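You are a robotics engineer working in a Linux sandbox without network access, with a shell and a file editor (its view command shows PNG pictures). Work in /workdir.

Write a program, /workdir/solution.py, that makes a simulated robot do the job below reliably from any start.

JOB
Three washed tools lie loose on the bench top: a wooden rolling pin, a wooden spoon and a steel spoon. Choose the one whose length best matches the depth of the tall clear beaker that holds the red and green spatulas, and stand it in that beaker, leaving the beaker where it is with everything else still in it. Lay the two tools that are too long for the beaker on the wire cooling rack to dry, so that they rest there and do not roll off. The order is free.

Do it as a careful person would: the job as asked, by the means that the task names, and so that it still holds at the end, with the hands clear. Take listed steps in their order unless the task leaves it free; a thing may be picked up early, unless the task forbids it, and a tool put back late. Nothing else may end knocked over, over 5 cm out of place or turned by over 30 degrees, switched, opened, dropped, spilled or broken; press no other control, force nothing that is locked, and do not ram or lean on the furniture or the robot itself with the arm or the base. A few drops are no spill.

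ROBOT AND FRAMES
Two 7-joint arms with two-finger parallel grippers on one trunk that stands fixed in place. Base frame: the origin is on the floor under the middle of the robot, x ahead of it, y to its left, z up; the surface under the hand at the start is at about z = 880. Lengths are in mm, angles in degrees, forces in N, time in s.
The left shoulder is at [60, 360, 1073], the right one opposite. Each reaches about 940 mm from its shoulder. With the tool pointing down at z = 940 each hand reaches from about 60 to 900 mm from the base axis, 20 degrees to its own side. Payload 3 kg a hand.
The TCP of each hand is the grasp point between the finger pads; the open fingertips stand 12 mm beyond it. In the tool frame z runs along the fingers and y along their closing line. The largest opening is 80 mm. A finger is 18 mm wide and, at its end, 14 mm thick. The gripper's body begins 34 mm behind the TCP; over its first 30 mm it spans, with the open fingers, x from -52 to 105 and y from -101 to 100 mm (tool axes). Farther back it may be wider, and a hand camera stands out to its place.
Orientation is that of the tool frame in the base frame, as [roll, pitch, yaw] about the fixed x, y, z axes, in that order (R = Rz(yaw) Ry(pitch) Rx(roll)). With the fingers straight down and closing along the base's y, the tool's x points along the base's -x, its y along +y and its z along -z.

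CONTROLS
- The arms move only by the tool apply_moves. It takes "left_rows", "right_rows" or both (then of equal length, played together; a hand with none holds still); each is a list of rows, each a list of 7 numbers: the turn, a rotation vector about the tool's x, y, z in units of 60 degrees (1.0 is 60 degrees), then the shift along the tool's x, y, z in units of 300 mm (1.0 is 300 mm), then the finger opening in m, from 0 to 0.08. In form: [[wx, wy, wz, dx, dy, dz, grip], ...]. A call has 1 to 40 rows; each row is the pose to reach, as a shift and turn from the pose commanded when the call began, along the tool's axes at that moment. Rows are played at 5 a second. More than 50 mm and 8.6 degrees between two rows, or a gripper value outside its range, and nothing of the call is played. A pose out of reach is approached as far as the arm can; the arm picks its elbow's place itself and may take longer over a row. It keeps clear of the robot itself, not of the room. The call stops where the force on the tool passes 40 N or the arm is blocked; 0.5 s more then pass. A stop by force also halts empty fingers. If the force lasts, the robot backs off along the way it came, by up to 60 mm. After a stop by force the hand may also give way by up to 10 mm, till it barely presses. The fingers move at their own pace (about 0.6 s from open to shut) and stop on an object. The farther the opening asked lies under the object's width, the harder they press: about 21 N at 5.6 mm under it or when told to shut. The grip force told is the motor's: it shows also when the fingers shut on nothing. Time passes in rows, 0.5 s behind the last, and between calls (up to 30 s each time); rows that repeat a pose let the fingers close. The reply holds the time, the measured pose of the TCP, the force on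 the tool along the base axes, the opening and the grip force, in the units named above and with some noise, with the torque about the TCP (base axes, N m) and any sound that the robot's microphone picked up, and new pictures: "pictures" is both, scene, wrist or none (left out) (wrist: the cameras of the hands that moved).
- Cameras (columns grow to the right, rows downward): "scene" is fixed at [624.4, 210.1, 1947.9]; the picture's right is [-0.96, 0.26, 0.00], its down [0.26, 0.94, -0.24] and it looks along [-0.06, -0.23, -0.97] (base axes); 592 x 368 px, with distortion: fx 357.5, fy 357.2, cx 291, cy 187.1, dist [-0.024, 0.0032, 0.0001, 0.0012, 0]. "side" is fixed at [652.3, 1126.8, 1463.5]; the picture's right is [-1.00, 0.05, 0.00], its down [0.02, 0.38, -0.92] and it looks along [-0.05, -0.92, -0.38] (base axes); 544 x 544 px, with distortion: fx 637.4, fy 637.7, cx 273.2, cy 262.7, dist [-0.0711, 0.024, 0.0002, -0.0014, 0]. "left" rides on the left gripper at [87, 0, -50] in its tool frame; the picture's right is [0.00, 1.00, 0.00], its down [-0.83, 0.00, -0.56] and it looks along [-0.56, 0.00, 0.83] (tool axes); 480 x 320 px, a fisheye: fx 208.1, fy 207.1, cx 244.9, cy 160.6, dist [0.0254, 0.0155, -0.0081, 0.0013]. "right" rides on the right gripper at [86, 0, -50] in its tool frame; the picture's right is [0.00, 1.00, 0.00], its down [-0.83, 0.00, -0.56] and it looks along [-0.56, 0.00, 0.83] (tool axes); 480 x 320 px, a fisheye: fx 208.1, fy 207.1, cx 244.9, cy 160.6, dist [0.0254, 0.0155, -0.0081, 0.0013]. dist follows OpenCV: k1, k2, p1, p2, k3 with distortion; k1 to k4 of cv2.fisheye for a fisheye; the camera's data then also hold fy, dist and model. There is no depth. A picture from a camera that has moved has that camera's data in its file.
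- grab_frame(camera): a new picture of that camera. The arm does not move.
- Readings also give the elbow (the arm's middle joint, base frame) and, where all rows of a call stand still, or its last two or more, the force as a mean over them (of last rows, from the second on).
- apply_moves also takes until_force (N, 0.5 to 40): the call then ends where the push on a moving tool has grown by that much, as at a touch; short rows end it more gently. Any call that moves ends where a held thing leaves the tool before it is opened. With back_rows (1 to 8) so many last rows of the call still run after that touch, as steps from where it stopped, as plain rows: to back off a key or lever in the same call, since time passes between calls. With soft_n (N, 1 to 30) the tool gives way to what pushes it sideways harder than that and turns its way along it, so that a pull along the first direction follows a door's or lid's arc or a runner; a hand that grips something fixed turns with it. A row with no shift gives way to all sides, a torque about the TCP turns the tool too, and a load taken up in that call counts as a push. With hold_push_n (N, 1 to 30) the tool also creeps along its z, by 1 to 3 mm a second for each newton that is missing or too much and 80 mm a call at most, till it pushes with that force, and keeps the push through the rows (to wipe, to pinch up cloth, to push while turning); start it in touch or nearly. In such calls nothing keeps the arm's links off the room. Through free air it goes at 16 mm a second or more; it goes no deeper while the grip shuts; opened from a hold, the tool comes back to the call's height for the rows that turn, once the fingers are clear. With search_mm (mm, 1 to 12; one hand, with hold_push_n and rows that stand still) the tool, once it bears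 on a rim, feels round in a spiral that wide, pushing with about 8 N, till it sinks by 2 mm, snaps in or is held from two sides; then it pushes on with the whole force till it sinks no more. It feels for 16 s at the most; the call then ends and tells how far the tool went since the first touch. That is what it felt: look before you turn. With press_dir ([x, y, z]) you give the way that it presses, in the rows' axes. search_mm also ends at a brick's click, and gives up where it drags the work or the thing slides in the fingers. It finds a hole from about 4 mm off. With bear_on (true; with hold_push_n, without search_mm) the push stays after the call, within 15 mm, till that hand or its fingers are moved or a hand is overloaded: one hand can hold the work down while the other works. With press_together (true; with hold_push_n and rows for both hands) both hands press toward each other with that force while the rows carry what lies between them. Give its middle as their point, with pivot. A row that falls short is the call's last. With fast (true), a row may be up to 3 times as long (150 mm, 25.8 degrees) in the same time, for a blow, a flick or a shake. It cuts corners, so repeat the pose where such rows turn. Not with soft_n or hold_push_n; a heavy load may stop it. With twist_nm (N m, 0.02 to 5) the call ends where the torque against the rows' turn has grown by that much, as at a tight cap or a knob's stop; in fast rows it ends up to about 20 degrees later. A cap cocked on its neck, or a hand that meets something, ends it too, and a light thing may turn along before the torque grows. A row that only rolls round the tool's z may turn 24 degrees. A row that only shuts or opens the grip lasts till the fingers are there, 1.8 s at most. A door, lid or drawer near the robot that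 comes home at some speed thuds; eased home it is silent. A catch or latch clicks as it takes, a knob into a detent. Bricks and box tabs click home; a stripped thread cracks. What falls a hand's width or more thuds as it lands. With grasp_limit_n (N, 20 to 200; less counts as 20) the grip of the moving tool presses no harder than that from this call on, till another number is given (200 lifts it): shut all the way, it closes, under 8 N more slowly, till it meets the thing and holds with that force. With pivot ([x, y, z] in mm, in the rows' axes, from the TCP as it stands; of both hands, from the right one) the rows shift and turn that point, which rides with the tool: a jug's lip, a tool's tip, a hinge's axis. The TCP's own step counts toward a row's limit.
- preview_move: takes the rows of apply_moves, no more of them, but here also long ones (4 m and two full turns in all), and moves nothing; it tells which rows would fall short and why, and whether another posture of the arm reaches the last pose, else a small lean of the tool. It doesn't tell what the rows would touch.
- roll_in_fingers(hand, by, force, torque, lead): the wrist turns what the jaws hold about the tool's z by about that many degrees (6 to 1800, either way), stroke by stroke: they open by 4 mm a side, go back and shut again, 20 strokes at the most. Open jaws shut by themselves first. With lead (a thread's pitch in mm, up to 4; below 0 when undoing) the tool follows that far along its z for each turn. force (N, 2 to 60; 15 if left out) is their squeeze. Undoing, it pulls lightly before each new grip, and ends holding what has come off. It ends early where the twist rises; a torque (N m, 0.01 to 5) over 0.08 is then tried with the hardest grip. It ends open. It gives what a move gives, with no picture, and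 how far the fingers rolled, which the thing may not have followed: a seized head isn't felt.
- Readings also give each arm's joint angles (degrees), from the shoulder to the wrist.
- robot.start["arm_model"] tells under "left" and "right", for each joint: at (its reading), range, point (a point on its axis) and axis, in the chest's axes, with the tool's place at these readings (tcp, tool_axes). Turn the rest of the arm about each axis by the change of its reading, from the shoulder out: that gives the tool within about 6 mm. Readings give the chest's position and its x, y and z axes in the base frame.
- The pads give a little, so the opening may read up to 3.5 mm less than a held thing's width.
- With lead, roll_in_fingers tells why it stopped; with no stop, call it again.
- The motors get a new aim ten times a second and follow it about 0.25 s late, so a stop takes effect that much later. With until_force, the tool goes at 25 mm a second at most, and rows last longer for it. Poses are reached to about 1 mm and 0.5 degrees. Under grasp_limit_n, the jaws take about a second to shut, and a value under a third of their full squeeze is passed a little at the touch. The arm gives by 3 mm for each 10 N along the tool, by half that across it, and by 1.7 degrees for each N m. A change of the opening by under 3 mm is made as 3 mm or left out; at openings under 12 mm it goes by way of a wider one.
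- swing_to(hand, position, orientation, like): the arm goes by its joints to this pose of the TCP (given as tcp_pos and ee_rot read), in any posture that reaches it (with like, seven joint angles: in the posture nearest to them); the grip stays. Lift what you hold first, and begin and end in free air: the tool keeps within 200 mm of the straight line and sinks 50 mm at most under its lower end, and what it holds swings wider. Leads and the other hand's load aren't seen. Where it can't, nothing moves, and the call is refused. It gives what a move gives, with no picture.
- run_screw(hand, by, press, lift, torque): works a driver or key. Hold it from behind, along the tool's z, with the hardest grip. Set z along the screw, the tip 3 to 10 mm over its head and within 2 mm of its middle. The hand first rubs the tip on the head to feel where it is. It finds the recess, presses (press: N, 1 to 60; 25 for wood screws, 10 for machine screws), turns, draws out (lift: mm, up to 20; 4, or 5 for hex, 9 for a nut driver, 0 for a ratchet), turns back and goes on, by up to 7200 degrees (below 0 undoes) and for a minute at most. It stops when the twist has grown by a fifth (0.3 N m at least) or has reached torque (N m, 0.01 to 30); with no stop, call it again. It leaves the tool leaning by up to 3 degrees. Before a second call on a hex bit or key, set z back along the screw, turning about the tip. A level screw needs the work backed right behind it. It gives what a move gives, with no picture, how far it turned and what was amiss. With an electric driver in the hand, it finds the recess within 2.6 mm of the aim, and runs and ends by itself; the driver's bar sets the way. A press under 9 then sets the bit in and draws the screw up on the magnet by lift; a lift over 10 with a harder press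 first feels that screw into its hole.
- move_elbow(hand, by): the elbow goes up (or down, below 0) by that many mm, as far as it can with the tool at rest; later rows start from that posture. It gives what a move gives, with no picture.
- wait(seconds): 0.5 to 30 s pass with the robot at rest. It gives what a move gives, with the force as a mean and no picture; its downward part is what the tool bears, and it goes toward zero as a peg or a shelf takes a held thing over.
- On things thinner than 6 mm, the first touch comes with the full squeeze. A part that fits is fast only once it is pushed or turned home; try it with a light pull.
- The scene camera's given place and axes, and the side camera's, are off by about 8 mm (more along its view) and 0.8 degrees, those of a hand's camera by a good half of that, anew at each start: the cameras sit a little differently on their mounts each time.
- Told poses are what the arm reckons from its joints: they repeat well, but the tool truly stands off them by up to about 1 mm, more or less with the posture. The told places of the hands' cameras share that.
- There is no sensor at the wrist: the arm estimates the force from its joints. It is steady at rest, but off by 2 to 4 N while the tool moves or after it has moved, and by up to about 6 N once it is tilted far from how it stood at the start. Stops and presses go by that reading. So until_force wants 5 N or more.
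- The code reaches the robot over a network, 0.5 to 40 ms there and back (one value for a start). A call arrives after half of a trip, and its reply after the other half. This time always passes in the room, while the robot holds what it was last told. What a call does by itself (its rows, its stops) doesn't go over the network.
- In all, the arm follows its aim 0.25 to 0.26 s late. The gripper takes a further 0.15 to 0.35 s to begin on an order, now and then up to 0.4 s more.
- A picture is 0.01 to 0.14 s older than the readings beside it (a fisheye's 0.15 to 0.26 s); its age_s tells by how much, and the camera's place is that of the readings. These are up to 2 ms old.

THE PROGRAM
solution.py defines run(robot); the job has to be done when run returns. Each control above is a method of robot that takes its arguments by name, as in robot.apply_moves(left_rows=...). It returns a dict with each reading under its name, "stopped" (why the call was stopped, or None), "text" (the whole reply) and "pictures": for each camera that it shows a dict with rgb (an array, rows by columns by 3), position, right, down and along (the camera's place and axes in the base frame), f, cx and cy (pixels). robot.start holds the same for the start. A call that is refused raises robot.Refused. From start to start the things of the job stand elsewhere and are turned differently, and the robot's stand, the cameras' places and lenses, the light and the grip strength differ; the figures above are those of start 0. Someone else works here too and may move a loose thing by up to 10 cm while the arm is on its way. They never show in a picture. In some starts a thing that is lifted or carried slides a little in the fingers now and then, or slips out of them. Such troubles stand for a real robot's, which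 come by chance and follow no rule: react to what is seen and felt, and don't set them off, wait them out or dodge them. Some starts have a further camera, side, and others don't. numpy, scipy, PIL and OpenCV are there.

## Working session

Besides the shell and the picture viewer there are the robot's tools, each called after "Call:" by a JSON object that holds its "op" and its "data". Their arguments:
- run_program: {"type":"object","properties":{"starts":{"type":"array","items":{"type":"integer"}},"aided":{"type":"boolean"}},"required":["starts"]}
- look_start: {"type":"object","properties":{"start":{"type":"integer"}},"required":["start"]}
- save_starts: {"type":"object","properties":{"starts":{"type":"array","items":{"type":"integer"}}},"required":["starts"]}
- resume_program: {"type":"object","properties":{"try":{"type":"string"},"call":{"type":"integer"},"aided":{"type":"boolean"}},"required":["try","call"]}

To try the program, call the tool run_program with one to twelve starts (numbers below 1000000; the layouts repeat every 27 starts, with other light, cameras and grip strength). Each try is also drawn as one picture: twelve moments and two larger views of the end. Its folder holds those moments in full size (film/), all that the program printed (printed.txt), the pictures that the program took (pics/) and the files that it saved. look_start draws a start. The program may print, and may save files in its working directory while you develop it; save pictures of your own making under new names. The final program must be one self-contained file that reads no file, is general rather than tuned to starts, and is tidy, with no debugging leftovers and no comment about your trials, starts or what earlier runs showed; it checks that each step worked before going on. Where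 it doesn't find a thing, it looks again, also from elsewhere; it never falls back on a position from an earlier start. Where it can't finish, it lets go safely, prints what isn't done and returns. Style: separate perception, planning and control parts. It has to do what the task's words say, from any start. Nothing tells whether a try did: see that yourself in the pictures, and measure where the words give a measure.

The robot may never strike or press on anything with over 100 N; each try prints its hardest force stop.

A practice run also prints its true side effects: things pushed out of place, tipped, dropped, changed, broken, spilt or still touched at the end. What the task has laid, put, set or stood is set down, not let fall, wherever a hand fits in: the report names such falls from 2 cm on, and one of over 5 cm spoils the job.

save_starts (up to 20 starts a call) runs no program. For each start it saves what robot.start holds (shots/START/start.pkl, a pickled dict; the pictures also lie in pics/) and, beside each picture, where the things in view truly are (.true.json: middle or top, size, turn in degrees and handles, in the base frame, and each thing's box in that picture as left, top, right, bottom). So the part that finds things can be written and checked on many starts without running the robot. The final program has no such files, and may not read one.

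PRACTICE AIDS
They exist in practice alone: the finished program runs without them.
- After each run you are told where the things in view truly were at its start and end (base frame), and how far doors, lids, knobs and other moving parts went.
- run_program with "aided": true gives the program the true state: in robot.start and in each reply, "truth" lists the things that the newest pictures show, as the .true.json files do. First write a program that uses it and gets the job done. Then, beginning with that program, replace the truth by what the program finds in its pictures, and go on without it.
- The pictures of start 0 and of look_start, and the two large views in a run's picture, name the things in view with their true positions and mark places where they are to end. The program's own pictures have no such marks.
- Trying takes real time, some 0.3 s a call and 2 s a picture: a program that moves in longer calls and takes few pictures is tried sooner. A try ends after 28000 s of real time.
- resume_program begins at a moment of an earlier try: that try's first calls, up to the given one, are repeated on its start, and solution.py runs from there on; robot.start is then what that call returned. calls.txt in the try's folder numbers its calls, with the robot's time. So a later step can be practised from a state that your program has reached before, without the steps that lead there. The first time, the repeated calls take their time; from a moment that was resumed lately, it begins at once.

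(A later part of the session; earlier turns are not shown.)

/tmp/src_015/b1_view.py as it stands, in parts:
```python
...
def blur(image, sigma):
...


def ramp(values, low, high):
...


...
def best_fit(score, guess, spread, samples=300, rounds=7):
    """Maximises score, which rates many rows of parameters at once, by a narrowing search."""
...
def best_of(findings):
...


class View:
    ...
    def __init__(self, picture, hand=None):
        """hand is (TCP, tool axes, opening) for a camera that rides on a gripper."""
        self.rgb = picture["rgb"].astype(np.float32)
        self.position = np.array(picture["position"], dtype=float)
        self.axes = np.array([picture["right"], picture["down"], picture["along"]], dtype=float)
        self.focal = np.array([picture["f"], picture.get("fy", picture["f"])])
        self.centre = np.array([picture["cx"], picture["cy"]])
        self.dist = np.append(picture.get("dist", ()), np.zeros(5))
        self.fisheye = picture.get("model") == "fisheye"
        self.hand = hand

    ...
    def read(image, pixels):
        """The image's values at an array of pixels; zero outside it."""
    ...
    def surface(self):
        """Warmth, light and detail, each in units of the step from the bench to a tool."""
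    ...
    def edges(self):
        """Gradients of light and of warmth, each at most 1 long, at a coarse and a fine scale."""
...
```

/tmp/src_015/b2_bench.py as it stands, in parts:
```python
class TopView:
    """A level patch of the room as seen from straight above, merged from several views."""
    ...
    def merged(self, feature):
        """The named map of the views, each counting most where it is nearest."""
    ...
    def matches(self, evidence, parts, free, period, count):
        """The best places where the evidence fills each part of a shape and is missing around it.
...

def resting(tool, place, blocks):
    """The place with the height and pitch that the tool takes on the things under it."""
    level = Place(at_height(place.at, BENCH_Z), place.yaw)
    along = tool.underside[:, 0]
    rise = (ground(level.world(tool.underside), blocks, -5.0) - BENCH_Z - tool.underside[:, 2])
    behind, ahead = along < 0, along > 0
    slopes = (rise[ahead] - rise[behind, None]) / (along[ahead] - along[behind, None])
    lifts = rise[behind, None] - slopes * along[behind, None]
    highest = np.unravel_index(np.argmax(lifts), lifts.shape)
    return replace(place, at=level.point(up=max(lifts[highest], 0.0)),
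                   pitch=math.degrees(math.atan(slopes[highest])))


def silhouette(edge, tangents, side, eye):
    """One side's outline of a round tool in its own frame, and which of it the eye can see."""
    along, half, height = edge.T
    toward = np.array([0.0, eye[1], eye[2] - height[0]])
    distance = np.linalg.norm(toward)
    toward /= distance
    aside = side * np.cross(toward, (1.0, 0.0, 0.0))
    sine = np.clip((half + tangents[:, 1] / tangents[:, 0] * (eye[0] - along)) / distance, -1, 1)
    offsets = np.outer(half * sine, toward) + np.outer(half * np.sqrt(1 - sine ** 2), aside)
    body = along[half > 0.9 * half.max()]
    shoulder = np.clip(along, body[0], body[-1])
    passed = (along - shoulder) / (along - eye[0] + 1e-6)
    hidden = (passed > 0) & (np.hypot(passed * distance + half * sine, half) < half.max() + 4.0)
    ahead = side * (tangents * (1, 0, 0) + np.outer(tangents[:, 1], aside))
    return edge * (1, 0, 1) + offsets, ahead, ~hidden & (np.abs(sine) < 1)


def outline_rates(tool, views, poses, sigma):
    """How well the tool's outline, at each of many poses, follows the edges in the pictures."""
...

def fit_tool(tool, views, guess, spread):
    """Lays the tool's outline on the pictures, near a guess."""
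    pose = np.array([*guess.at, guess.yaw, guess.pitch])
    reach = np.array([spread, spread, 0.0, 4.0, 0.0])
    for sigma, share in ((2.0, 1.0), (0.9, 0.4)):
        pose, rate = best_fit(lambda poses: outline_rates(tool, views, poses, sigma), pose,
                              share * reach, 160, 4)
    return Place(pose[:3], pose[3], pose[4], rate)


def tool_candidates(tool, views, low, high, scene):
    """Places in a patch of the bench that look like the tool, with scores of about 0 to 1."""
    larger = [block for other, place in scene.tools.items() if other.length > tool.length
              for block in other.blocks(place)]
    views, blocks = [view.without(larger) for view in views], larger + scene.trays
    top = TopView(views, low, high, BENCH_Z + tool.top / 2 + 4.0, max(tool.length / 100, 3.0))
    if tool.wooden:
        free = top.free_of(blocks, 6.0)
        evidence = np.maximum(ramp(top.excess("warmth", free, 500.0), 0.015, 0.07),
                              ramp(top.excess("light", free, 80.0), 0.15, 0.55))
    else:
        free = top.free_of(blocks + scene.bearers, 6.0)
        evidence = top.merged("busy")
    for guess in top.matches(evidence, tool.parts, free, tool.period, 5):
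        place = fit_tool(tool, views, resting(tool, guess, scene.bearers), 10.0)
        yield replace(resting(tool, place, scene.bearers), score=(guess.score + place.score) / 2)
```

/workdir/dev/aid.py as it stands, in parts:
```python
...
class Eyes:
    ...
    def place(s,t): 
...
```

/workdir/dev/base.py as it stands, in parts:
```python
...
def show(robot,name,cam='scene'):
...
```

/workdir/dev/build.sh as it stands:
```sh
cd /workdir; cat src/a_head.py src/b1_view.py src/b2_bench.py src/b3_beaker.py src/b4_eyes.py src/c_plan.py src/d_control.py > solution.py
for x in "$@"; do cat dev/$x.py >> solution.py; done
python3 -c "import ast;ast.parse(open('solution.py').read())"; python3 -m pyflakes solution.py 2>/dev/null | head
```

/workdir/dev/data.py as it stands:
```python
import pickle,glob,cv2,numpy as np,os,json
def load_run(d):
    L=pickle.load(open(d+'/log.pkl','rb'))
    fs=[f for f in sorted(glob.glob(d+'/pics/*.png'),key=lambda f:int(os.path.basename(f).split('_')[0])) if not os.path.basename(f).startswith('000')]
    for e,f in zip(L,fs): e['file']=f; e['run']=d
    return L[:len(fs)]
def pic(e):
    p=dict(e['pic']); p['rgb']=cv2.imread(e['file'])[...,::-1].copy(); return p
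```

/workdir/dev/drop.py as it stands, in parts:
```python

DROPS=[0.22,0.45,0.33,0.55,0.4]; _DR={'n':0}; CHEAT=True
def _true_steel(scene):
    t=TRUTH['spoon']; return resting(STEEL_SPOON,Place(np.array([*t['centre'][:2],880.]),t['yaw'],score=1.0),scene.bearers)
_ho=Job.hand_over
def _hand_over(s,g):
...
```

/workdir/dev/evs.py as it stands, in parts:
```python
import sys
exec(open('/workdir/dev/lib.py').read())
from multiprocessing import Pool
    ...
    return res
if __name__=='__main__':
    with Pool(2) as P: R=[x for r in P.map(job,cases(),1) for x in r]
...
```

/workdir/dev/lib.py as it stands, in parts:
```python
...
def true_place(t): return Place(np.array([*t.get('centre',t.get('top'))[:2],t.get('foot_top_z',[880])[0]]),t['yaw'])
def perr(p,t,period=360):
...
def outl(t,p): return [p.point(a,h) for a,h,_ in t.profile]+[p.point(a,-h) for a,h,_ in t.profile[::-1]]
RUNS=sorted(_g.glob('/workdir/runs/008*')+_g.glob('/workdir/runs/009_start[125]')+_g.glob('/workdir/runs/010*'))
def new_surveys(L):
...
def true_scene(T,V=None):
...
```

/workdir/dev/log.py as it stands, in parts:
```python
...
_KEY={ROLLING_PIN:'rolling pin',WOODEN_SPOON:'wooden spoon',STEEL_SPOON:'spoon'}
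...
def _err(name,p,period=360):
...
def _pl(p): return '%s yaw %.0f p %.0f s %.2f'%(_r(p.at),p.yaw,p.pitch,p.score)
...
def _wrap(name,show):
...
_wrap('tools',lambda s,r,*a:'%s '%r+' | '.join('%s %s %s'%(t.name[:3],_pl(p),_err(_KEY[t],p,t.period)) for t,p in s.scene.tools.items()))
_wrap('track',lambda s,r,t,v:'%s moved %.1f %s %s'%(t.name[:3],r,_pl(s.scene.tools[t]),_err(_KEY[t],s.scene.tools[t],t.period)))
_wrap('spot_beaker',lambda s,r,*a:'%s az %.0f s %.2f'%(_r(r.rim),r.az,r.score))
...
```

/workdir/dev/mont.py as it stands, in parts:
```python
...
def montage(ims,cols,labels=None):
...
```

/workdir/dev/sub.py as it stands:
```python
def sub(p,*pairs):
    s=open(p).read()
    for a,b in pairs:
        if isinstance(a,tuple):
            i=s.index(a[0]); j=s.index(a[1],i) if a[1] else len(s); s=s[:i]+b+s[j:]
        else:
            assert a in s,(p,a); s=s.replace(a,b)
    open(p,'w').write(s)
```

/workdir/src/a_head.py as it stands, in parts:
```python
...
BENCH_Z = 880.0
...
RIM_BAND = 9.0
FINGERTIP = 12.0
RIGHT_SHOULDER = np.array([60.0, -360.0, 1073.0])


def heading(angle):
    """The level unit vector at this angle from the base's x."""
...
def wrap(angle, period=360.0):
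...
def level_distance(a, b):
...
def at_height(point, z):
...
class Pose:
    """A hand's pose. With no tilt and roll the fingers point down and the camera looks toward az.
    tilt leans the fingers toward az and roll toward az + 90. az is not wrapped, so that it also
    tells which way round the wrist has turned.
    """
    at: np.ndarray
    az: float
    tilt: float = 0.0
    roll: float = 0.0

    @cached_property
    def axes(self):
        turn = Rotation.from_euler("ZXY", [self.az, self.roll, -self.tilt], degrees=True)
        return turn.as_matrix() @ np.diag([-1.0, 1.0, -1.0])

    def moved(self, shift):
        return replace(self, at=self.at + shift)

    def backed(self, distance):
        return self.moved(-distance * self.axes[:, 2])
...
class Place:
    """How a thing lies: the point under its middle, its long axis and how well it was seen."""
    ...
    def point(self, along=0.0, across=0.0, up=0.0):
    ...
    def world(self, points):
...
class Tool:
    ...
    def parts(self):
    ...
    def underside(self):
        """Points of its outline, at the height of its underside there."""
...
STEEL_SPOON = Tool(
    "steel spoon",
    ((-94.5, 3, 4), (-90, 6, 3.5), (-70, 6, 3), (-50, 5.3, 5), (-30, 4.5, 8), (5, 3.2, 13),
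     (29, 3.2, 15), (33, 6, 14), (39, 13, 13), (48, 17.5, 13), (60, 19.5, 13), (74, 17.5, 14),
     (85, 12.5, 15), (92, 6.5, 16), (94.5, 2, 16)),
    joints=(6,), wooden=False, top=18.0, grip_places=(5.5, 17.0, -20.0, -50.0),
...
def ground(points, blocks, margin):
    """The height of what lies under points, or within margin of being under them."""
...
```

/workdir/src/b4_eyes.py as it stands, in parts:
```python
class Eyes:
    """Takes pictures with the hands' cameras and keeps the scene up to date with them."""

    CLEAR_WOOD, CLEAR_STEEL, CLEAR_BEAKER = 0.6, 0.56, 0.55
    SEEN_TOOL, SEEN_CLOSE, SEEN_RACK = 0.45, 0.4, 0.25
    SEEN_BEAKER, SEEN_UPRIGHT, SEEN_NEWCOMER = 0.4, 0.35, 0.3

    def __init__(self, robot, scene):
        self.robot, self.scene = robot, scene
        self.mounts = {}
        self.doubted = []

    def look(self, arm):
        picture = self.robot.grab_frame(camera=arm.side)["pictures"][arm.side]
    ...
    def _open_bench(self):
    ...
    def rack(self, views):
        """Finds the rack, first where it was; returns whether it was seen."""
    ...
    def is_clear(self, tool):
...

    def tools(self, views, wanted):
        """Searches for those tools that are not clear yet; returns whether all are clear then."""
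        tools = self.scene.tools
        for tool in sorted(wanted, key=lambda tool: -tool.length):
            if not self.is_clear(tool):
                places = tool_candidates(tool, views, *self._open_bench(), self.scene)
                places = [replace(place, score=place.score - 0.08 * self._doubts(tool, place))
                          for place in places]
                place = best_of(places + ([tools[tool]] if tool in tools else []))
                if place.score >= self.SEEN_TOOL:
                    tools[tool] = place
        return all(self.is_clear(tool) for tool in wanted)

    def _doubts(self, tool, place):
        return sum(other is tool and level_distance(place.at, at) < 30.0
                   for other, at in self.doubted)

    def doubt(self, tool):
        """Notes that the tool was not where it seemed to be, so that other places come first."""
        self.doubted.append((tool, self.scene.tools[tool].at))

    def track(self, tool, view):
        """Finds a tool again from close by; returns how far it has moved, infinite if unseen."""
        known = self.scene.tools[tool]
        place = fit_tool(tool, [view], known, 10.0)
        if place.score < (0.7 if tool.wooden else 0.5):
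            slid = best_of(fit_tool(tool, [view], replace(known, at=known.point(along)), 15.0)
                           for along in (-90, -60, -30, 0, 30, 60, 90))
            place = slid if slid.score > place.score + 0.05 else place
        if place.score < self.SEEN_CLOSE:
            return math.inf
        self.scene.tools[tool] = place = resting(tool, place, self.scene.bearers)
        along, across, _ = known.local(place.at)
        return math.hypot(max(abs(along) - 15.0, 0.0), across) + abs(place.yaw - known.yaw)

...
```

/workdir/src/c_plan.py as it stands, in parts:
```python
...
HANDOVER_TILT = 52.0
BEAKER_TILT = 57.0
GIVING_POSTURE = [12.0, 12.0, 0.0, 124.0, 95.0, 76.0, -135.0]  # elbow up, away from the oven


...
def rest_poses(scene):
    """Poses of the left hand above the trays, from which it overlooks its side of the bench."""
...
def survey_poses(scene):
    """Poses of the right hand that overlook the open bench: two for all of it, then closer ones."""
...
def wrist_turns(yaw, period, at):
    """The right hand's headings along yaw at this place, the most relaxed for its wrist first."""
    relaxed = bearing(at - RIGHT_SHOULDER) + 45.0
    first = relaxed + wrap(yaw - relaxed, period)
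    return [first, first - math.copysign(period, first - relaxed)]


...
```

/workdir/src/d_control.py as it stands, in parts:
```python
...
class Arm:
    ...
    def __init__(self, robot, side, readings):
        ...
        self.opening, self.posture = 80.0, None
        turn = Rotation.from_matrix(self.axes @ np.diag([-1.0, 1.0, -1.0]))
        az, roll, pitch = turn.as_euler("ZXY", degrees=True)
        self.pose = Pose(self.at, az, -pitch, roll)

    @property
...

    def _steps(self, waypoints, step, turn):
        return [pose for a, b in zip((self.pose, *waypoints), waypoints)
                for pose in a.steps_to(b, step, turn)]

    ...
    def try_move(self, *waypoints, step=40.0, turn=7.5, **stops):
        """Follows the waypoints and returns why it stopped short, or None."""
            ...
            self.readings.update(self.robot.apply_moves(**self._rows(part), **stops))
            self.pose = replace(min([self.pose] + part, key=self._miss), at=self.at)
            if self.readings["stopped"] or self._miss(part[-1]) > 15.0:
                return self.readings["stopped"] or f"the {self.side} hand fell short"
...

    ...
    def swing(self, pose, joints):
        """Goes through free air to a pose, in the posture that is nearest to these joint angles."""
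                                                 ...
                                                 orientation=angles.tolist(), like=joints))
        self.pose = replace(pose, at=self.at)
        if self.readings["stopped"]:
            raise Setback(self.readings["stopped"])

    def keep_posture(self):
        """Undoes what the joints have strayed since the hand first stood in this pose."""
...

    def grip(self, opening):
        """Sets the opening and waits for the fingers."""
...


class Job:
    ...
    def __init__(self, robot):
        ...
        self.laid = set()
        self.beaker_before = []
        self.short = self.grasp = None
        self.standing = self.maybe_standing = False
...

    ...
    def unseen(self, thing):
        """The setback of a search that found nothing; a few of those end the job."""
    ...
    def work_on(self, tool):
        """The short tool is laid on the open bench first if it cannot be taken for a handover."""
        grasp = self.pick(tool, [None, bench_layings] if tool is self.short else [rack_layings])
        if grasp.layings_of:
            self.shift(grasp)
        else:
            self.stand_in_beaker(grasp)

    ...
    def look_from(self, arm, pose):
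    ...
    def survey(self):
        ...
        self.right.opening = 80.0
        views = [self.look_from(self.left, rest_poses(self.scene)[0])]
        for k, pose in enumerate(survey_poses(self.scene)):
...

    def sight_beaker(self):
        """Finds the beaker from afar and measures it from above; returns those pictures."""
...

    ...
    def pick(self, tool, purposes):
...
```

View /tmp/m.png

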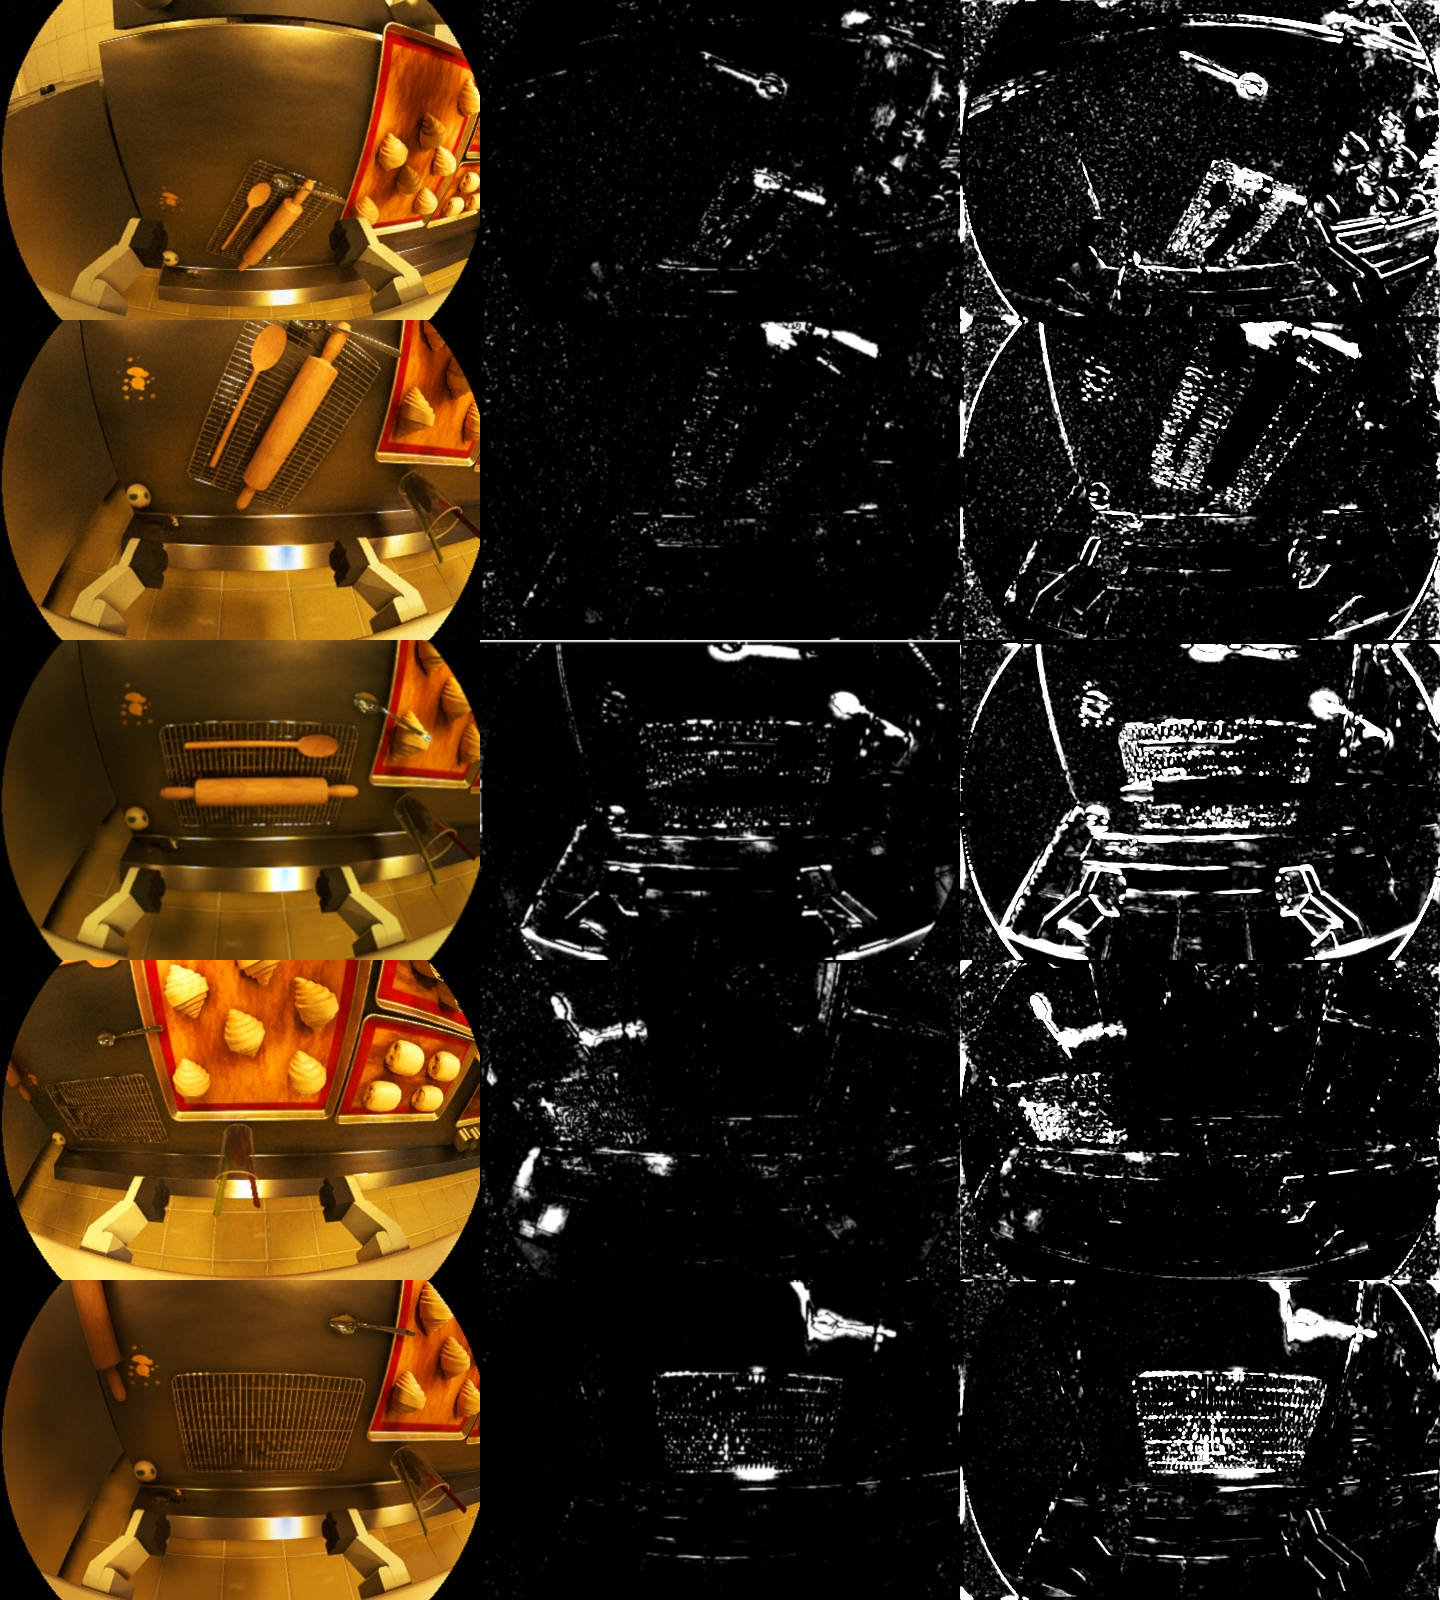

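```bash
cd /workdir && python3 - <<'E'
import sys; sys.path.insert(0,'dev')
from sub import sub
sub('src/b1_view.py',('''    @cached_property
    def light(self):''','''    def since(self, earlier):
        """The same view, in which only detail counts that an earlier one from here did not show."""
        now, then, near = blur(self.light, 0.6), blur(earlier.light, 0.6), np.ones((3, 3))
        now -= blur(np.clip(now - then, -0.1, 0.1), 25.0)
        change = np.maximum(now - cv2.dilate(then, near), cv2.erode(then, near) - now)
        view = copy.copy(self)
        view.busy = self.busy * blur(ramp(change, 0.02, 0.1), 0.8)
        view.surface = np.dstack([self.surface[..., :2], view.busy])
        return view

    @cached_property
    def light(self):'''))
sub('src/b2_bench.py',
(('def resting(tool, place, blocks):','def silhouette'),'''def resting(tool, place, blocks):
    """The place with the height and pitch that the tool takes on the things under it.

    A spoon whose handle is seen to be higher than that leans on something, and keeps its pitch.
    """
    level = Place(at_height(place.at, BENCH_Z), place.yaw)
    along = tool.underside[:, 0]
    rise = ground(level.world(tool.underside), blocks, -5.0) - BENCH_Z - tool.underside[:, 2]
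    behind, ahead = along < 0, along > 0
    slopes = (rise[ahead] - rise[behind, None]) / (along[ahead] - along[behind, None])
    lifts = rise[behind, None] - slopes * along[behind, None]
    slope = slopes[np.unravel_index(np.argmax(lifts), lifts.shape)]
    if may_lean(tool, place):
        slope = min(slope, math.sin(math.radians(place.pitch)))
    return replace(place, at=level.point(up=max((rise - slope * along).max(), 0.0)),
                   pitch=math.degrees(math.asin(np.clip(slope, -0.8, 0.8))))


def may_lean(tool, place):
    return not tool.wooden and place.pitch < -4.0


'''),
(('def fit_tool(tool, views, guess, spread):','def tool_candidates'),'''def fit_tool(tool, views, guess, spread):
    """Lays the tool's outline on the pictures, near a guess; a leaning spoon turns on its bowl."""
    def standing(poses):
        lift = BOWL * (np.sin(np.radians(guess.pitch)) - np.sin(np.radians(poses[:, 4])))
        return poses + np.outer(lift, (0, 0, 1, 0, 0))

    pose = np.array([*guess.at, guess.yaw, guess.pitch])
    reach = np.array([spread, spread, 0.0, 4.0, 8.0 * may_lean(tool, guess)])
    for sigma, share in ((2.0, 1.0), (0.9, 0.4)):
        pose, rate = best_fit(lambda poses: outline_rates(tool, views, standing(poses), sigma),
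                              pose, share * reach, 160, 4)
    return Place(standing(pose[None])[0, :3], pose[3], pose[4], rate)


'''))
open('src/b2_bench.py','a').write('''

def dropped_candidates(tool, views, low, high, scene):
    """Places of a spoon that is new in the views, with its handle lying or leaning on anything."""
    top = TopView(views, low, high, BENCH_Z + 22.0, 3.0)
    bowl = tool.parts[-1] - (BOWL, 0.0, 0.0)
    for spot in top.matches(top.merged("busy"), [bowl], top.seen, 180.0, 5):
        guesses = [resting(tool, Place(spot.at - BOWL * heading(yaw), yaw, pitch), scene.bearers)
                   for yaw in range(0, 360, 5) for pitch in (0.0, -12.0, -22.0, -32.0)]
        poses = np.array([(*guess.at, guess.yaw, guess.pitch) for guess in guesses])
        rates = outline_rates(tool, views, poses, 2.0)
        yield resting(tool, best_of(fit_tool(tool, views, guesses[k], 12.0)
                                    for k in np.argsort(-rates)[:3]), scene.bearers)
''')
sub('src/a_head.py',("FINGERTIP = 12.0\n","FINGERTIP = 12.0\nBOWL = 65.0  # from the steel spoon's middle to that of its bowl\n"))
E
cat > dev/evd.py <<'E'
exec(open('/workdir/dev/lib.py').read())
def cases(names):
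    for r in names:
        for d in sorted(_g.glob('/workdir/runs/'+r)):
            L=load_run(d); S=new_surveys(L); ref=None; last=None
            for k,s in enumerate(S):
                if len(s)<3: continue
                t=s[-1]['T']['spoon']; 
                if last is not None and np.hypot(*np.subtract(t['centre'][:2],last['centre'][:2]))>40 and t['tilt']<60 and any(e['tag']=='hand_over' and ref[0]['t']<e['t']<s[0]['t'] for e in L):
                    nxt=[e for e in L if e['t']>s[-1]['t'] and e['tag'] in('inspect','aim','survey')][:2]
                    yield d,L,ref,s,t,[e for e in nxt if e['tag']!='survey']
                ref,last=s,t
if __name__=='__main__':
  idx=[int(c) for c in _s.argv[1]]
  for d,L,ref,s,t,close in cases(_s.argv[2:]):
    sc=true_scene(s[-1]['T']); e=sc.left_edge; t0=time.time()
    V=[view(s[k],L).since(view(ref[k],L)) for k in idx if k<min(len(s),len(ref))]
    P=sorted(dropped_candidates(STEEL_SPOON,V,(170,e-680),(1050,e+300),sc),key=lambda p:-p.score)
    f=lambda p:'%.2f %s p%.0f z%.0f'%(p.score,perr(p,t).round().astype(int).tolist(),p.pitch,p.point(0,0,9)[2])
    print(d[-11:],'tilt',t['tilt'],'z',t['centre'][2],'|',' | '.join(f(p) for p in P[:2]),'%.1fs'%(time.time()-t0))
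    p=P[0]
    for c in close:
        p=resting(STEEL_SPOON,fit_tool(STEEL_SPOON,[view(c,L)],p,10.0),sc.bearers); print('      ',c['tag'],f(p))
E
python3 dev/evd.py 012 '016*' 015_start9 014_start5
```

```text
016_start12 tilt 24 z 937.0 | 0.38 [-1, 0, 1] p-21 z934 | 0.31 [234, 492, -164] p0 z889 7.5s
016_start13 tilt 11 z 902.0 | 0.44 [9, 0, 0] p-11 z903 | 0.41 [1, 1, 1] p-11 z903 7.6s
       inspect 0.59 [2, 3, 0] p-11 z903
       aim 0.67 [5, 2, 0] p-11 z903
016_start13 tilt 31 z 920.0 | 0.40 [-143, -503, 6] p-41 z965 | 0.38 [2, -1, -1] p-24 z920 7.7s
       inspect 0.35 [-143, -503, 6] p-41 z965
       aim 0.35 [-143, -503, 6] p-41 z965
016_start13 tilt 11 z 902.0 | 0.38 [11, -1, 1] p-11 z903 | 0.35 [4, 1, 2] p-12 z905 7.8s
       inspect 0.58 [3, 3, 0] p-12 z905
       aim 0.62 [3, 2, 0] p-12 z905
016_start13 tilt 30 z 926.0 | 0.40 [3, -1, 1] p-28 z924 | 0.37 [-116, -508, -3] p-46 z969 7.9s
       inspect 0.45 [0, 2, 0] p-32 z930
       aim 0.39 [1, -4, 5] p-30 z927
016_start13 tilt 23 z 910.0 | 0.33 [8, 4, 4] p-13 z906 | 0.32 [2, 2, 1] p-14 z907 6.3s
       inspect 0.59 [-2, 2, 3] p-13 z907
       aim 0.60 [-2, 3, 2] p-12 z905
/015_start9 tilt 11 z 902.0 | 0.38 [-9, -2, -1] p-12 z905 | 0.38 [7, -2, 2] p-11 z903 5.7s
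/014_start5 tilt 14 z 905.0 | 0.41 [-243, -231, 135] p-46 z969 | 0.37 [-296, -310, -27] p-37 z961 7.1s
       inspect 0.35 [-243, -231, 135] p-46 z969
       aim 0.35 [-243, -231, 135] p-46 z969
```

```bash
cd /workdir && cat > /tmp/t8.py <<'E'
__name__='x'
exec(open('/workdir/dev/evd.py').read())
ims=[]
for d,L,ref,s,t,close in cases(['016*','015_start9','014_start5']):
    sc=true_scene(s[-1]['T']); e=sc.left_edge
    V=[view(s[k],L).since(view(ref[k],L)) for k in range(3)]
    top=TopView(V,(170,e-680),(1050,e+300),902.,3.0)
    bowl=STEEL_SPOON.parts[-1]-(BOWL,0,0); M=top.merged('busy')
    P=top.matches(M,[bowl],top.seen,180.,5); tb=true_place(t).point(BOWL)
    print(d[-11:],[(round(p.score,2),round(level_distance(p.at,tb))) for p in P])
    ims.append((255*M).astype(np.uint8))
cv2.imwrite('/tmp/m.png',montage(ims,4))
E
python3 /tmp/t8.py
```

```text
016_start12 [(0.73, 18), (0.37, 14), (0.33, 479), (0.33, 30), (0.33, 553)]
016_start13 [(0.63, 7), (0.48, 341), (0.35, 24), (0.35, 138), (0.34, 581)]
016_start13 [(0.66, 6), (0.47, 521), (0.46, 197), (0.44, 367), (0.42, 278)]
016_start13 [(0.62, 7), (0.49, 429), (0.43, 459), (0.39, 130), (0.34, 23)]
016_start13 [(0.66, 290), (0.63, 572), (0.6, 3), (0.48, 534), (0.46, 458)]
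016_start13 [(0.54, 6), (0.36, 64), (0.31, 27), (0.3, 382), (0.28, 139)]
/015_start9 [(0.63, 4), (0.49, 364), (0.47, 28), (0.41, 366), (0.39, 79)]
/014_start5 [(0.69, 4), (0.64, 469), (0.63, 416), (0.5, 362), (0.46, 112)]
```

View /tmp/m.png

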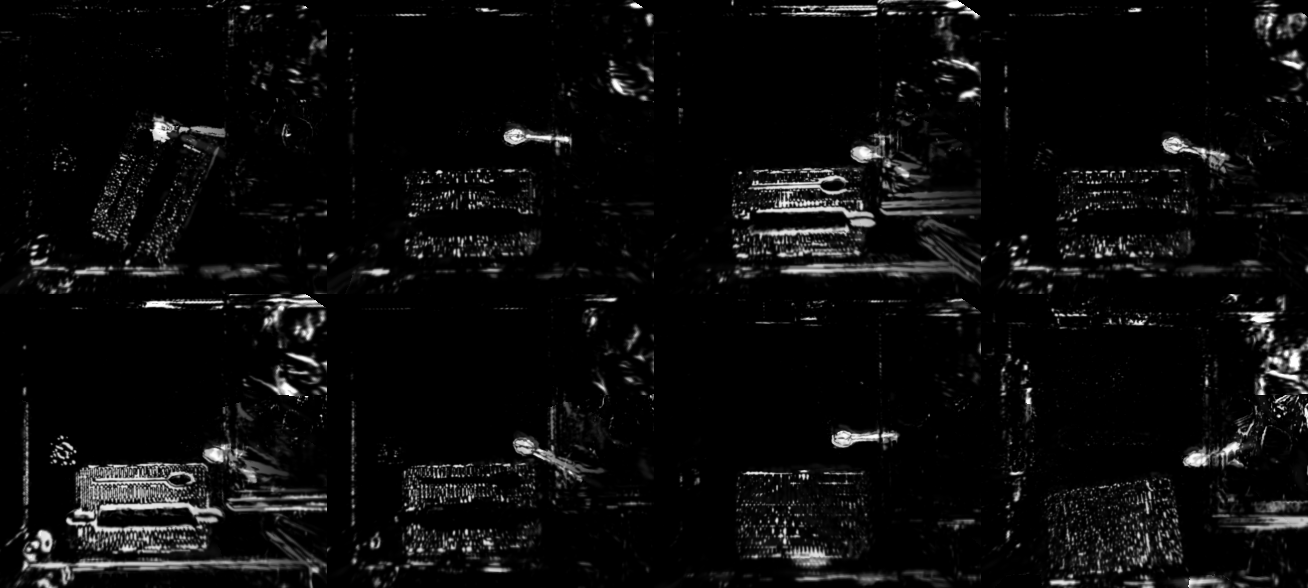

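```bash
cd /workdir && python3 - <<'E'
import sys; sys.path.insert(0,'dev')
from sub import sub
sub('src/b1_view.py',('''        now -= blur(np.clip(now - then, -0.1, 0.1), 25.0)
''','''        now -= blur(np.clip(now - then, -0.1, 0.1), 25.0)
        drift = cv2.calcOpticalFlowFarneback(100 * now, 100 * then, None, 0.5, 2, 61, 3, 5, 1.1, 0)
        pixels = np.dstack(np.indices(now.shape, np.float32)[::-1])
        then = self.read(then, pixels + drift.clip(-3.0, 3.0))
'''))
E
python3 /tmp/t8.py; python3 - <<'E'
exec(open('/workdir/dev/lib.py').read())
L=load_run('/workdir/runs/016_start13'); S=new_surveys(L)
for k in (0,1,2):
    print([ (np.round(np.subtract(s[k]['pic']['position'],S[2][k]['pic']['position']),1).tolist(), round(float(np.degrees(np.linalg.norm(np.subtract(s[k]['pic']['along'],S[2][k]['pic']['along'])))),2)) for s in S[1:8]])
E
```

```text
016_start12 [(0.72, 18), (0.4, 16), (0.37, 30), (0.32, 48), (0.27, 159)]
016_start13 [(0.64, 7), (0.35, 24), (0.35, 135), (0.32, 583), (0.3, 34)]
016_start13 [(0.66, 6), (0.43, 522), (0.4, 274), (0.39, 25), (0.36, 128)]
016_start13 [(0.62, 7), (0.49, 429), (0.43, 459), (0.38, 128), (0.35, 23)]
016_start13 [(0.64, 6), (0.47, 288), (0.46, 25), (0.43, 505), (0.42, 458)]
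016_start13 [(0.53, 5), (0.36, 64), (0.36, 375), (0.32, 140), (0.31, 26)]
/015_start9 [(0.63, 3), (0.48, 364), (0.43, 31), (0.42, 367), (0.38, 79)]
/014_start5 [(0.7, 4), (0.64, 469), (0.46, 366), (0.45, 354), (0.43, 112)]
[([0.1, -0.3, -0.1], 0.01), ([0.0, 0.0, 0.0], 0.0), ([-0.9, 0.5, -0.8], 0.16), ([0.4, 0.4, -0.7], 0.18), ([-0.2, 1.0, -0.4], 0.36), ([0.6, 0.4, -0.1], 0.36), ([-0.4, 0.9, 0.1], 0.49)]
[([0.1, 1.0, -1.0], 0.5), ([0.0, 0.0, 0.0], 0.0), ([0.0, -0.7, -0.5], 0.38), ([-0.4, -0.2, -1.3], 0.54), ([-0.4, -0.1, -0.6], 0.61), ([0.1, -0.4, -0.4], 0.52), ([-0.3, -0.2, -0.5], 0.48)]
[([0.1, -0.5, -2.5], 0.33), ([0.0, 0.0, 0.0], 0.0), ([-0.4, 0.0, 0.3], 0.25), ([-0.3, 1.2, -1.7], 0.55), ([0.4, 1.5, -2.9], 0.62), ([-0.9, -0.4, -0.6], 0.57), ([0.5, -0.9, -1.1], 0.32)]
```

View /tmp/m.png

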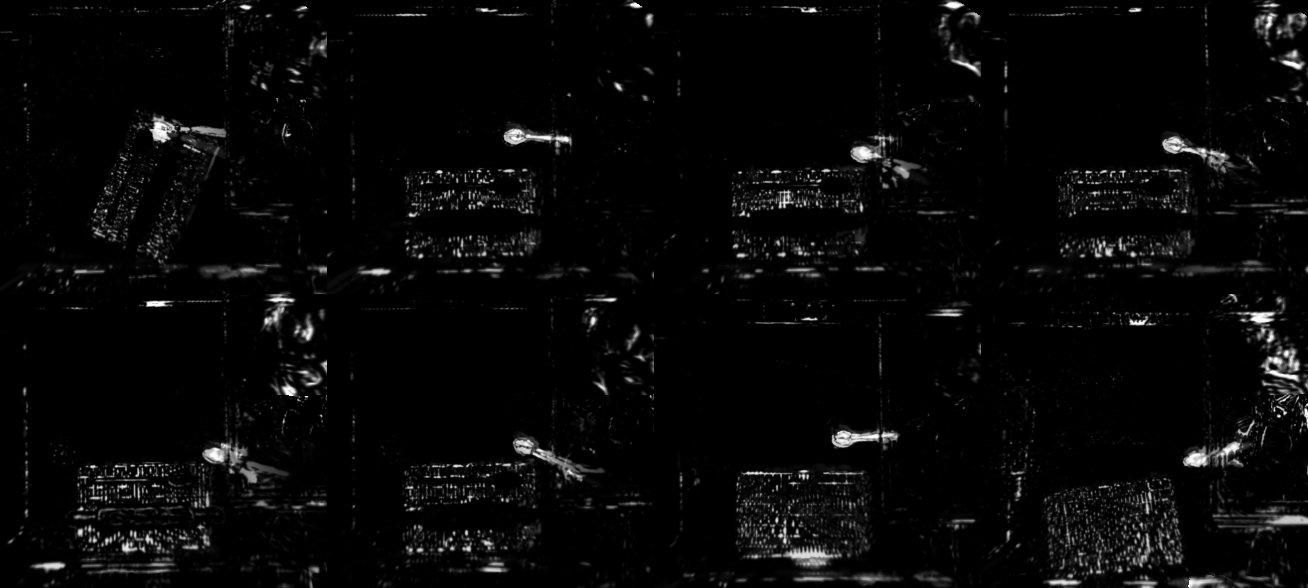

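```bash
cd /workdir && python3 - <<'E'
import sys; sys.path.insert(0,'dev')
from sub import sub
sub('src/b2_bench.py',('''        yield resting(tool, best_of(fit_tool(tool, views, guesses[k], 12.0)
                                    for k in np.argsort(-rates)[:3]), scene.bearers)
''','''        place = best_of(fit_tool(tool, views, guesses[k], 12.0) for k in np.argsort(-rates)[:3])
        yield replace(resting(tool, place, scene.bearers), score=(spot.score + place.score) / 2)
'''))
sub('src/b4_eyes.py',
("    SEEN_TOOL, SEEN_CLOSE, SEEN_RACK = 0.45, 0.4, 0.25\n","    SEEN_TOOL, SEEN_DROPPED, SEEN_CLOSE, SEEN_LEANING, SEEN_RACK = 0.45, 0.38, 0.4, 0.3, 0.25\n"),
(('    def tools(self, views, wanted):','    def doubt(self, tool):'),'''    def tools(self, views, wanted):
        """Searches for those tools that are not clear yet; returns whether all are clear then."""
        tools = self.scene.tools
        for tool in sorted(wanted, key=lambda tool: -tool.length):
            if not self.is_clear(tool):
                places = tool_candidates(tool, views, *self._open_bench(), self.scene)
                place = self._likeliest(tool, places)
                if place.score >= (tools[tool].score if tool in tools else self.SEEN_TOOL):
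                    tools[tool] = place
        return all(self.is_clear(tool) for tool in wanted)

    def dropped(self, tool, views, earlier):
        """Searches for a spoon among what has changed since the earlier views from the same poses."""
        views, edge = [view.since(old) for view, old in zip(views, earlier)], self.scene.left_edge
        place = self._likeliest(tool, dropped_candidates(
            tool, views, (300.0, edge - 520.0), (980.0, edge + 80.0), self.scene))
        if place.score >= self.SEEN_DROPPED:
            self.scene.tools[tool] = place

    def _likeliest(self, tool, places):
        def doubts(place):
            return sum(other is tool and level_distance(place.at, at) < 30.0
                       for other, at in self.doubted)

        return best_of(replace(place, score=place.score - 0.08 * doubts(place)) for place in places)

'''),
("        if place.score < self.SEEN_CLOSE:\n","        if place.score < (self.SEEN_LEANING if may_lean(tool, known) else self.SEEN_CLOSE):\n"),
("        if place.score < (0.7 if tool.wooden else 0.5):\n","        if place.score < (0.7 if tool.wooden else 0.5) and not may_lean(tool, known):\n"),
('"""Searches for a spoon among what has changed since the earlier views from the same poses."""','"""Searches for a spoon among what has changed since earlier views from the same poses."""'),
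)
sub('src/c_plan.py',('''    return [first, first - math.copysign(period, first - relaxed)]
''','''    second = first - math.copysign(period, first - relaxed)
    return [az for az in (first, second) if abs(az - relaxed) < WRIST_RANGE]
'''),("BEAKER_TILT = 57.0\n","BEAKER_TILT = 57.0\nWRIST_RANGE = 150.0\n"))
sub('src/d_control.py',
('''        turn = Rotation.from_matrix(self.axes @ np.diag([-1.0, 1.0, -1.0]))
        az, roll, pitch = turn.as_euler("ZXY", degrees=True)
        self.pose = Pose(self.at, az, -pitch, roll)
''','''        self.pose = self._measured(0.0)
'''),
('''    def _steps(self, waypoints, step, turn):''','''    def _measured(self, near_az):
        turn = Rotation.from_matrix(self.axes @ np.diag([-1.0, 1.0, -1.0]))
        az, roll, pitch = turn.as_euler("ZXY", degrees=True)
        return Pose(self.at, near_az + wrap(az - near_az), -pitch, roll)

    def _steps(self, waypoints, step, turn):'''),
("            self.pose = replace(min([self.pose] + part, key=self._miss), at=self.at)\n","            self.pose = self._measured(min([self.pose] + part, key=self._miss).az)\n"),
("        self.pose = replace(pose, at=self.at)\n","        self.pose = self._measured(pose.az)\n"),
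(('    def keep_posture(self):','    def grip(self, opening):'),'''    def go_home(self, pose):
        """Goes to a pose high in the air, in the posture that the arm had when it was first there."""
        stopped = self.try_move(pose)
        self.posture = self.posture or self.joints
        strayed = np.abs(np.subtract(self.posture, self.joints)).max() > 12.0
        if (stopped or strayed) and self.at[2] > BENCH_Z + 150.0:
            with contextlib.suppress(self.robot.Refused):
                self.swing(pose, self.posture)

'''),
('"""Goes to a pose high in the air, in the posture that the arm had when it was first there."""','"""Goes to a pose high in the air, in the posture that the arm first had there."""'),
(('        views = [self.look_from(self.left, rest_poses(self.scene)[0])]','    def sight_beaker'),'''        first, *others = survey_poses(self.scene)
        self.left.go_home(rest_poses(self.scene)[0])
        self.right.go_home(first)
        self.views = views = [self.eyes.look(self.left), self.eyes.look(self.right)]
        for pose in others:
            self.right.try_move(pose)
            views.append(self.eyes.look(self.right))
            if self.eyes.rack(views) and self.eyes.tools(views, wanted):
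                return
        if not self.scene.rack:
            raise self.unseen("the rack")
        self.eyes.tools(views, wanted)
        if self.bench_before and self.short in wanted and not self.eyes.is_clear(self.short):
            self.eyes.dropped(self.short, views, self.bench_before)

'''),
("        self.beaker_before = []\n","        self.views, self.bench_before, self.beaker_before = [], [], []\n"),
('''        grasp = self.pick(tool, [None, bench_layings] if tool is self.short else [rack_layings])
''','''        grasp = self.pick(tool, [None, bench_layings] if tool is self.short else [rack_layings])
        if tool is self.short:
            self.bench_before = self.views
'''),
)
sub('dev/log.py',("_wrap('track',","_wrap('dropped',lambda s,r,t,*a:t in s.scene.tools and '%s %s T %s'%(_pl(s.scene.tools[t]),_err(_KEY[t],s.scene.tools[t]),[TRUTH['spoon'][k] for k in('centre','yaw','tilt')]))\n_wrap('track',"))
E
sed -i 's/CHEAT=True/CHEAT=False/' dev/drop.py
sed -i 's/(170,e-680),(1050,e+300)/(300,e-520),(980,e+80)/' dev/evd.py; python3 dev/evd.py 012 '016*' 015_start9 014_start5;  awk 'length>100{print FILENAME": "FNR}' src/*.py
```

```text
016_start12 tilt 24 z 937.0 | 0.48 [92, 72, -115] p0 z907 | 0.40 [-1, 0, 1] p-20 z934 7.8s
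016_start13 tilt 11 z 902.0 | 0.54 [9, 0, 0] p-11 z903 | 0.39 [1, 1, 1] p-11 z903 7.5s
       inspect 0.59 [2, 3, 0] p-11 z903
       aim 0.67 [5, 2, 0] p-11 z903
016_start13 tilt 31 z 920.0 | 0.53 [3, -1, -1] p-24 z920 | 0.35 [3, -1, 0] p-24 z920 7.6s
       inspect 0.46 [0, 2, 0] p-24 z920
       aim 0.46 [-3, 2, -1] p-17 z912
016_start13 tilt 11 z 902.0 | 0.49 [10, -1, 1] p-11 z903 | 0.29 [0, 2, 0] p-16 z911 7.6s
       inspect 0.58 [2, 2, 0] p-12 z905
       aim 0.54 [2, 4, -4] p-12 z905
016_start13 tilt 30 z 926.0 | 0.53 [3, 0, 0] p-27 z924 | 0.34 [60, -73, 96] p-10 z902 7.9s
       inspect 0.44 [0, 3, -1] p-31 z928
       aim 0.46 [-4, 3, -1] p-19 z914
016_start13 tilt 23 z 910.0 | 0.43 [8, 4, 3] p-12 z905 | 0.31 [2, 1, 1] p-13 z907 7.4s
       inspect 0.59 [-2, 2, 3] p-14 z908
       aim 0.58 [0, 3, 2] p-12 z905
/015_start9 tilt 11 z 902.0 | 0.50 [2, -2, 1] p-11 z903 | 0.40 [-10, -2, -1] p-12 z905 7.3s
/014_start5 tilt 14 z 905.0 | 0.51 [5, 6, -4] p-9 z907 | 0.29 [-40, -52, 100] p0 z915 7.6s
       inspect 0.37 [14, 3, -8] p-15 z909
       aim 0.35 [14, 3, -8] p-15 z909
```

```bash
cd /workdir && python3 - <<'E'
import sys; sys.path.insert(0,'dev')
from sub import sub
sub('src/b1_view.py',('''        view = copy.copy(self)
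        view.busy = self.busy * blur(ramp(change, 0.02, 0.1), 0.8)
        view.surface = np.dstack([self.surface[..., :2], view.busy])
''','''        fresh = blur(ramp(change, 0.02, 0.1), 0.8)
        view = copy.copy(self)
        view.busy = self.busy * fresh
        view.surface = np.dstack([self.surface[..., :2], view.busy])
        view.edges = {sigma: slopes * cv2.dilate(fresh, near)[..., None]
                      for sigma, slopes in self.edges.items()}
'''))
E
python3 dev/evd.py 012 '016*' 015_start9 014_start5 | grep -v "^  "; python3 dev/evd.py 01234567 '016*' | grep -v "^  "
```

```text
016_start12 tilt 24 z 937.0 | 0.55 [-6, -2, 3] p-24 z938 | 0.38 [3, -2, 0] p-21 z934 7.8s
016_start13 tilt 11 z 902.0 | 0.53 [9, 0, 0] p-11 z903 | 0.39 [-3, 0, -1] p-11 z903 7.4s
016_start13 tilt 31 z 920.0 | 0.51 [3, -1, -1] p-23 z919 | 0.34 [4, 0, -1] p-23 z920 7.8s
016_start13 tilt 11 z 902.0 | 0.48 [10, 0, 1] p-11 z903 | 0.34 [4, 1, 2] p-12 z905 7.7s
016_start13 tilt 30 z 926.0 | 0.51 [3, 0, 0] p-27 z924 | 0.33 [4, 0, 0] p-27 z923 7.6s
016_start13 tilt 23 z 910.0 | 0.41 [8, 4, 4] p-13 z907 | 0.30 [-42, 2, -5] p-12 z907 7.4s
/015_start9 tilt 11 z 902.0 | 0.49 [3, -2, 0] p-11 z903 | 0.40 [-9, -2, -1] p-12 z905 7.5s
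/014_start5 tilt 14 z 905.0 | 0.51 [3, 6, -3] p-9 z907 | 0.34 [3, 7, -4] p-9 z907 7.5s
016_start12 tilt 24 z 937.0 | 0.40 [-4, 0, 1] p-24 z938 | 0.31 [-3, 0, 1] p-23 z937 19.2s
016_start13 tilt 11 z 902.0 | 0.51 [4, -1, -1] p-11 z903 | 0.37 [4, 0, -1] p-11 z903 19.0s
016_start13 tilt 31 z 920.0 | 0.53 [2, -1, -1] p-22 z918 | 0.34 [3, -1, -1] p-22 z918 18.4s
016_start13 tilt 11 z 902.0 | 0.49 [8, 0, 1] p-12 z905 | 0.33 [-5, -2, 170] p11 z906 18.1s
016_start13 tilt 30 z 926.0 | 0.49 [2, -1, 0] p-27 z924 | 0.32 [-2, -1, -1] p-18 z913 16.7s
016_start13 tilt 23 z 910.0 | 0.42 [2, 1, 1] p-13 z907 | 0.34 [-16, 1, -168] p11 z906 18.3s
```

```bash
cd /workdir && sed -i 's/0.45, 0.38, 0.4, 0.3, 0.25/0.45, 0.35, 0.4, 0.3, 0.25/' src/b4_eyes.py && sed -i 's/DROPS=\[[^]]*\]/DROPS=[0.1,0.25,0.42]/' dev/drop.py && sh dev/build.sh log drop
```

```text
(no output)
```

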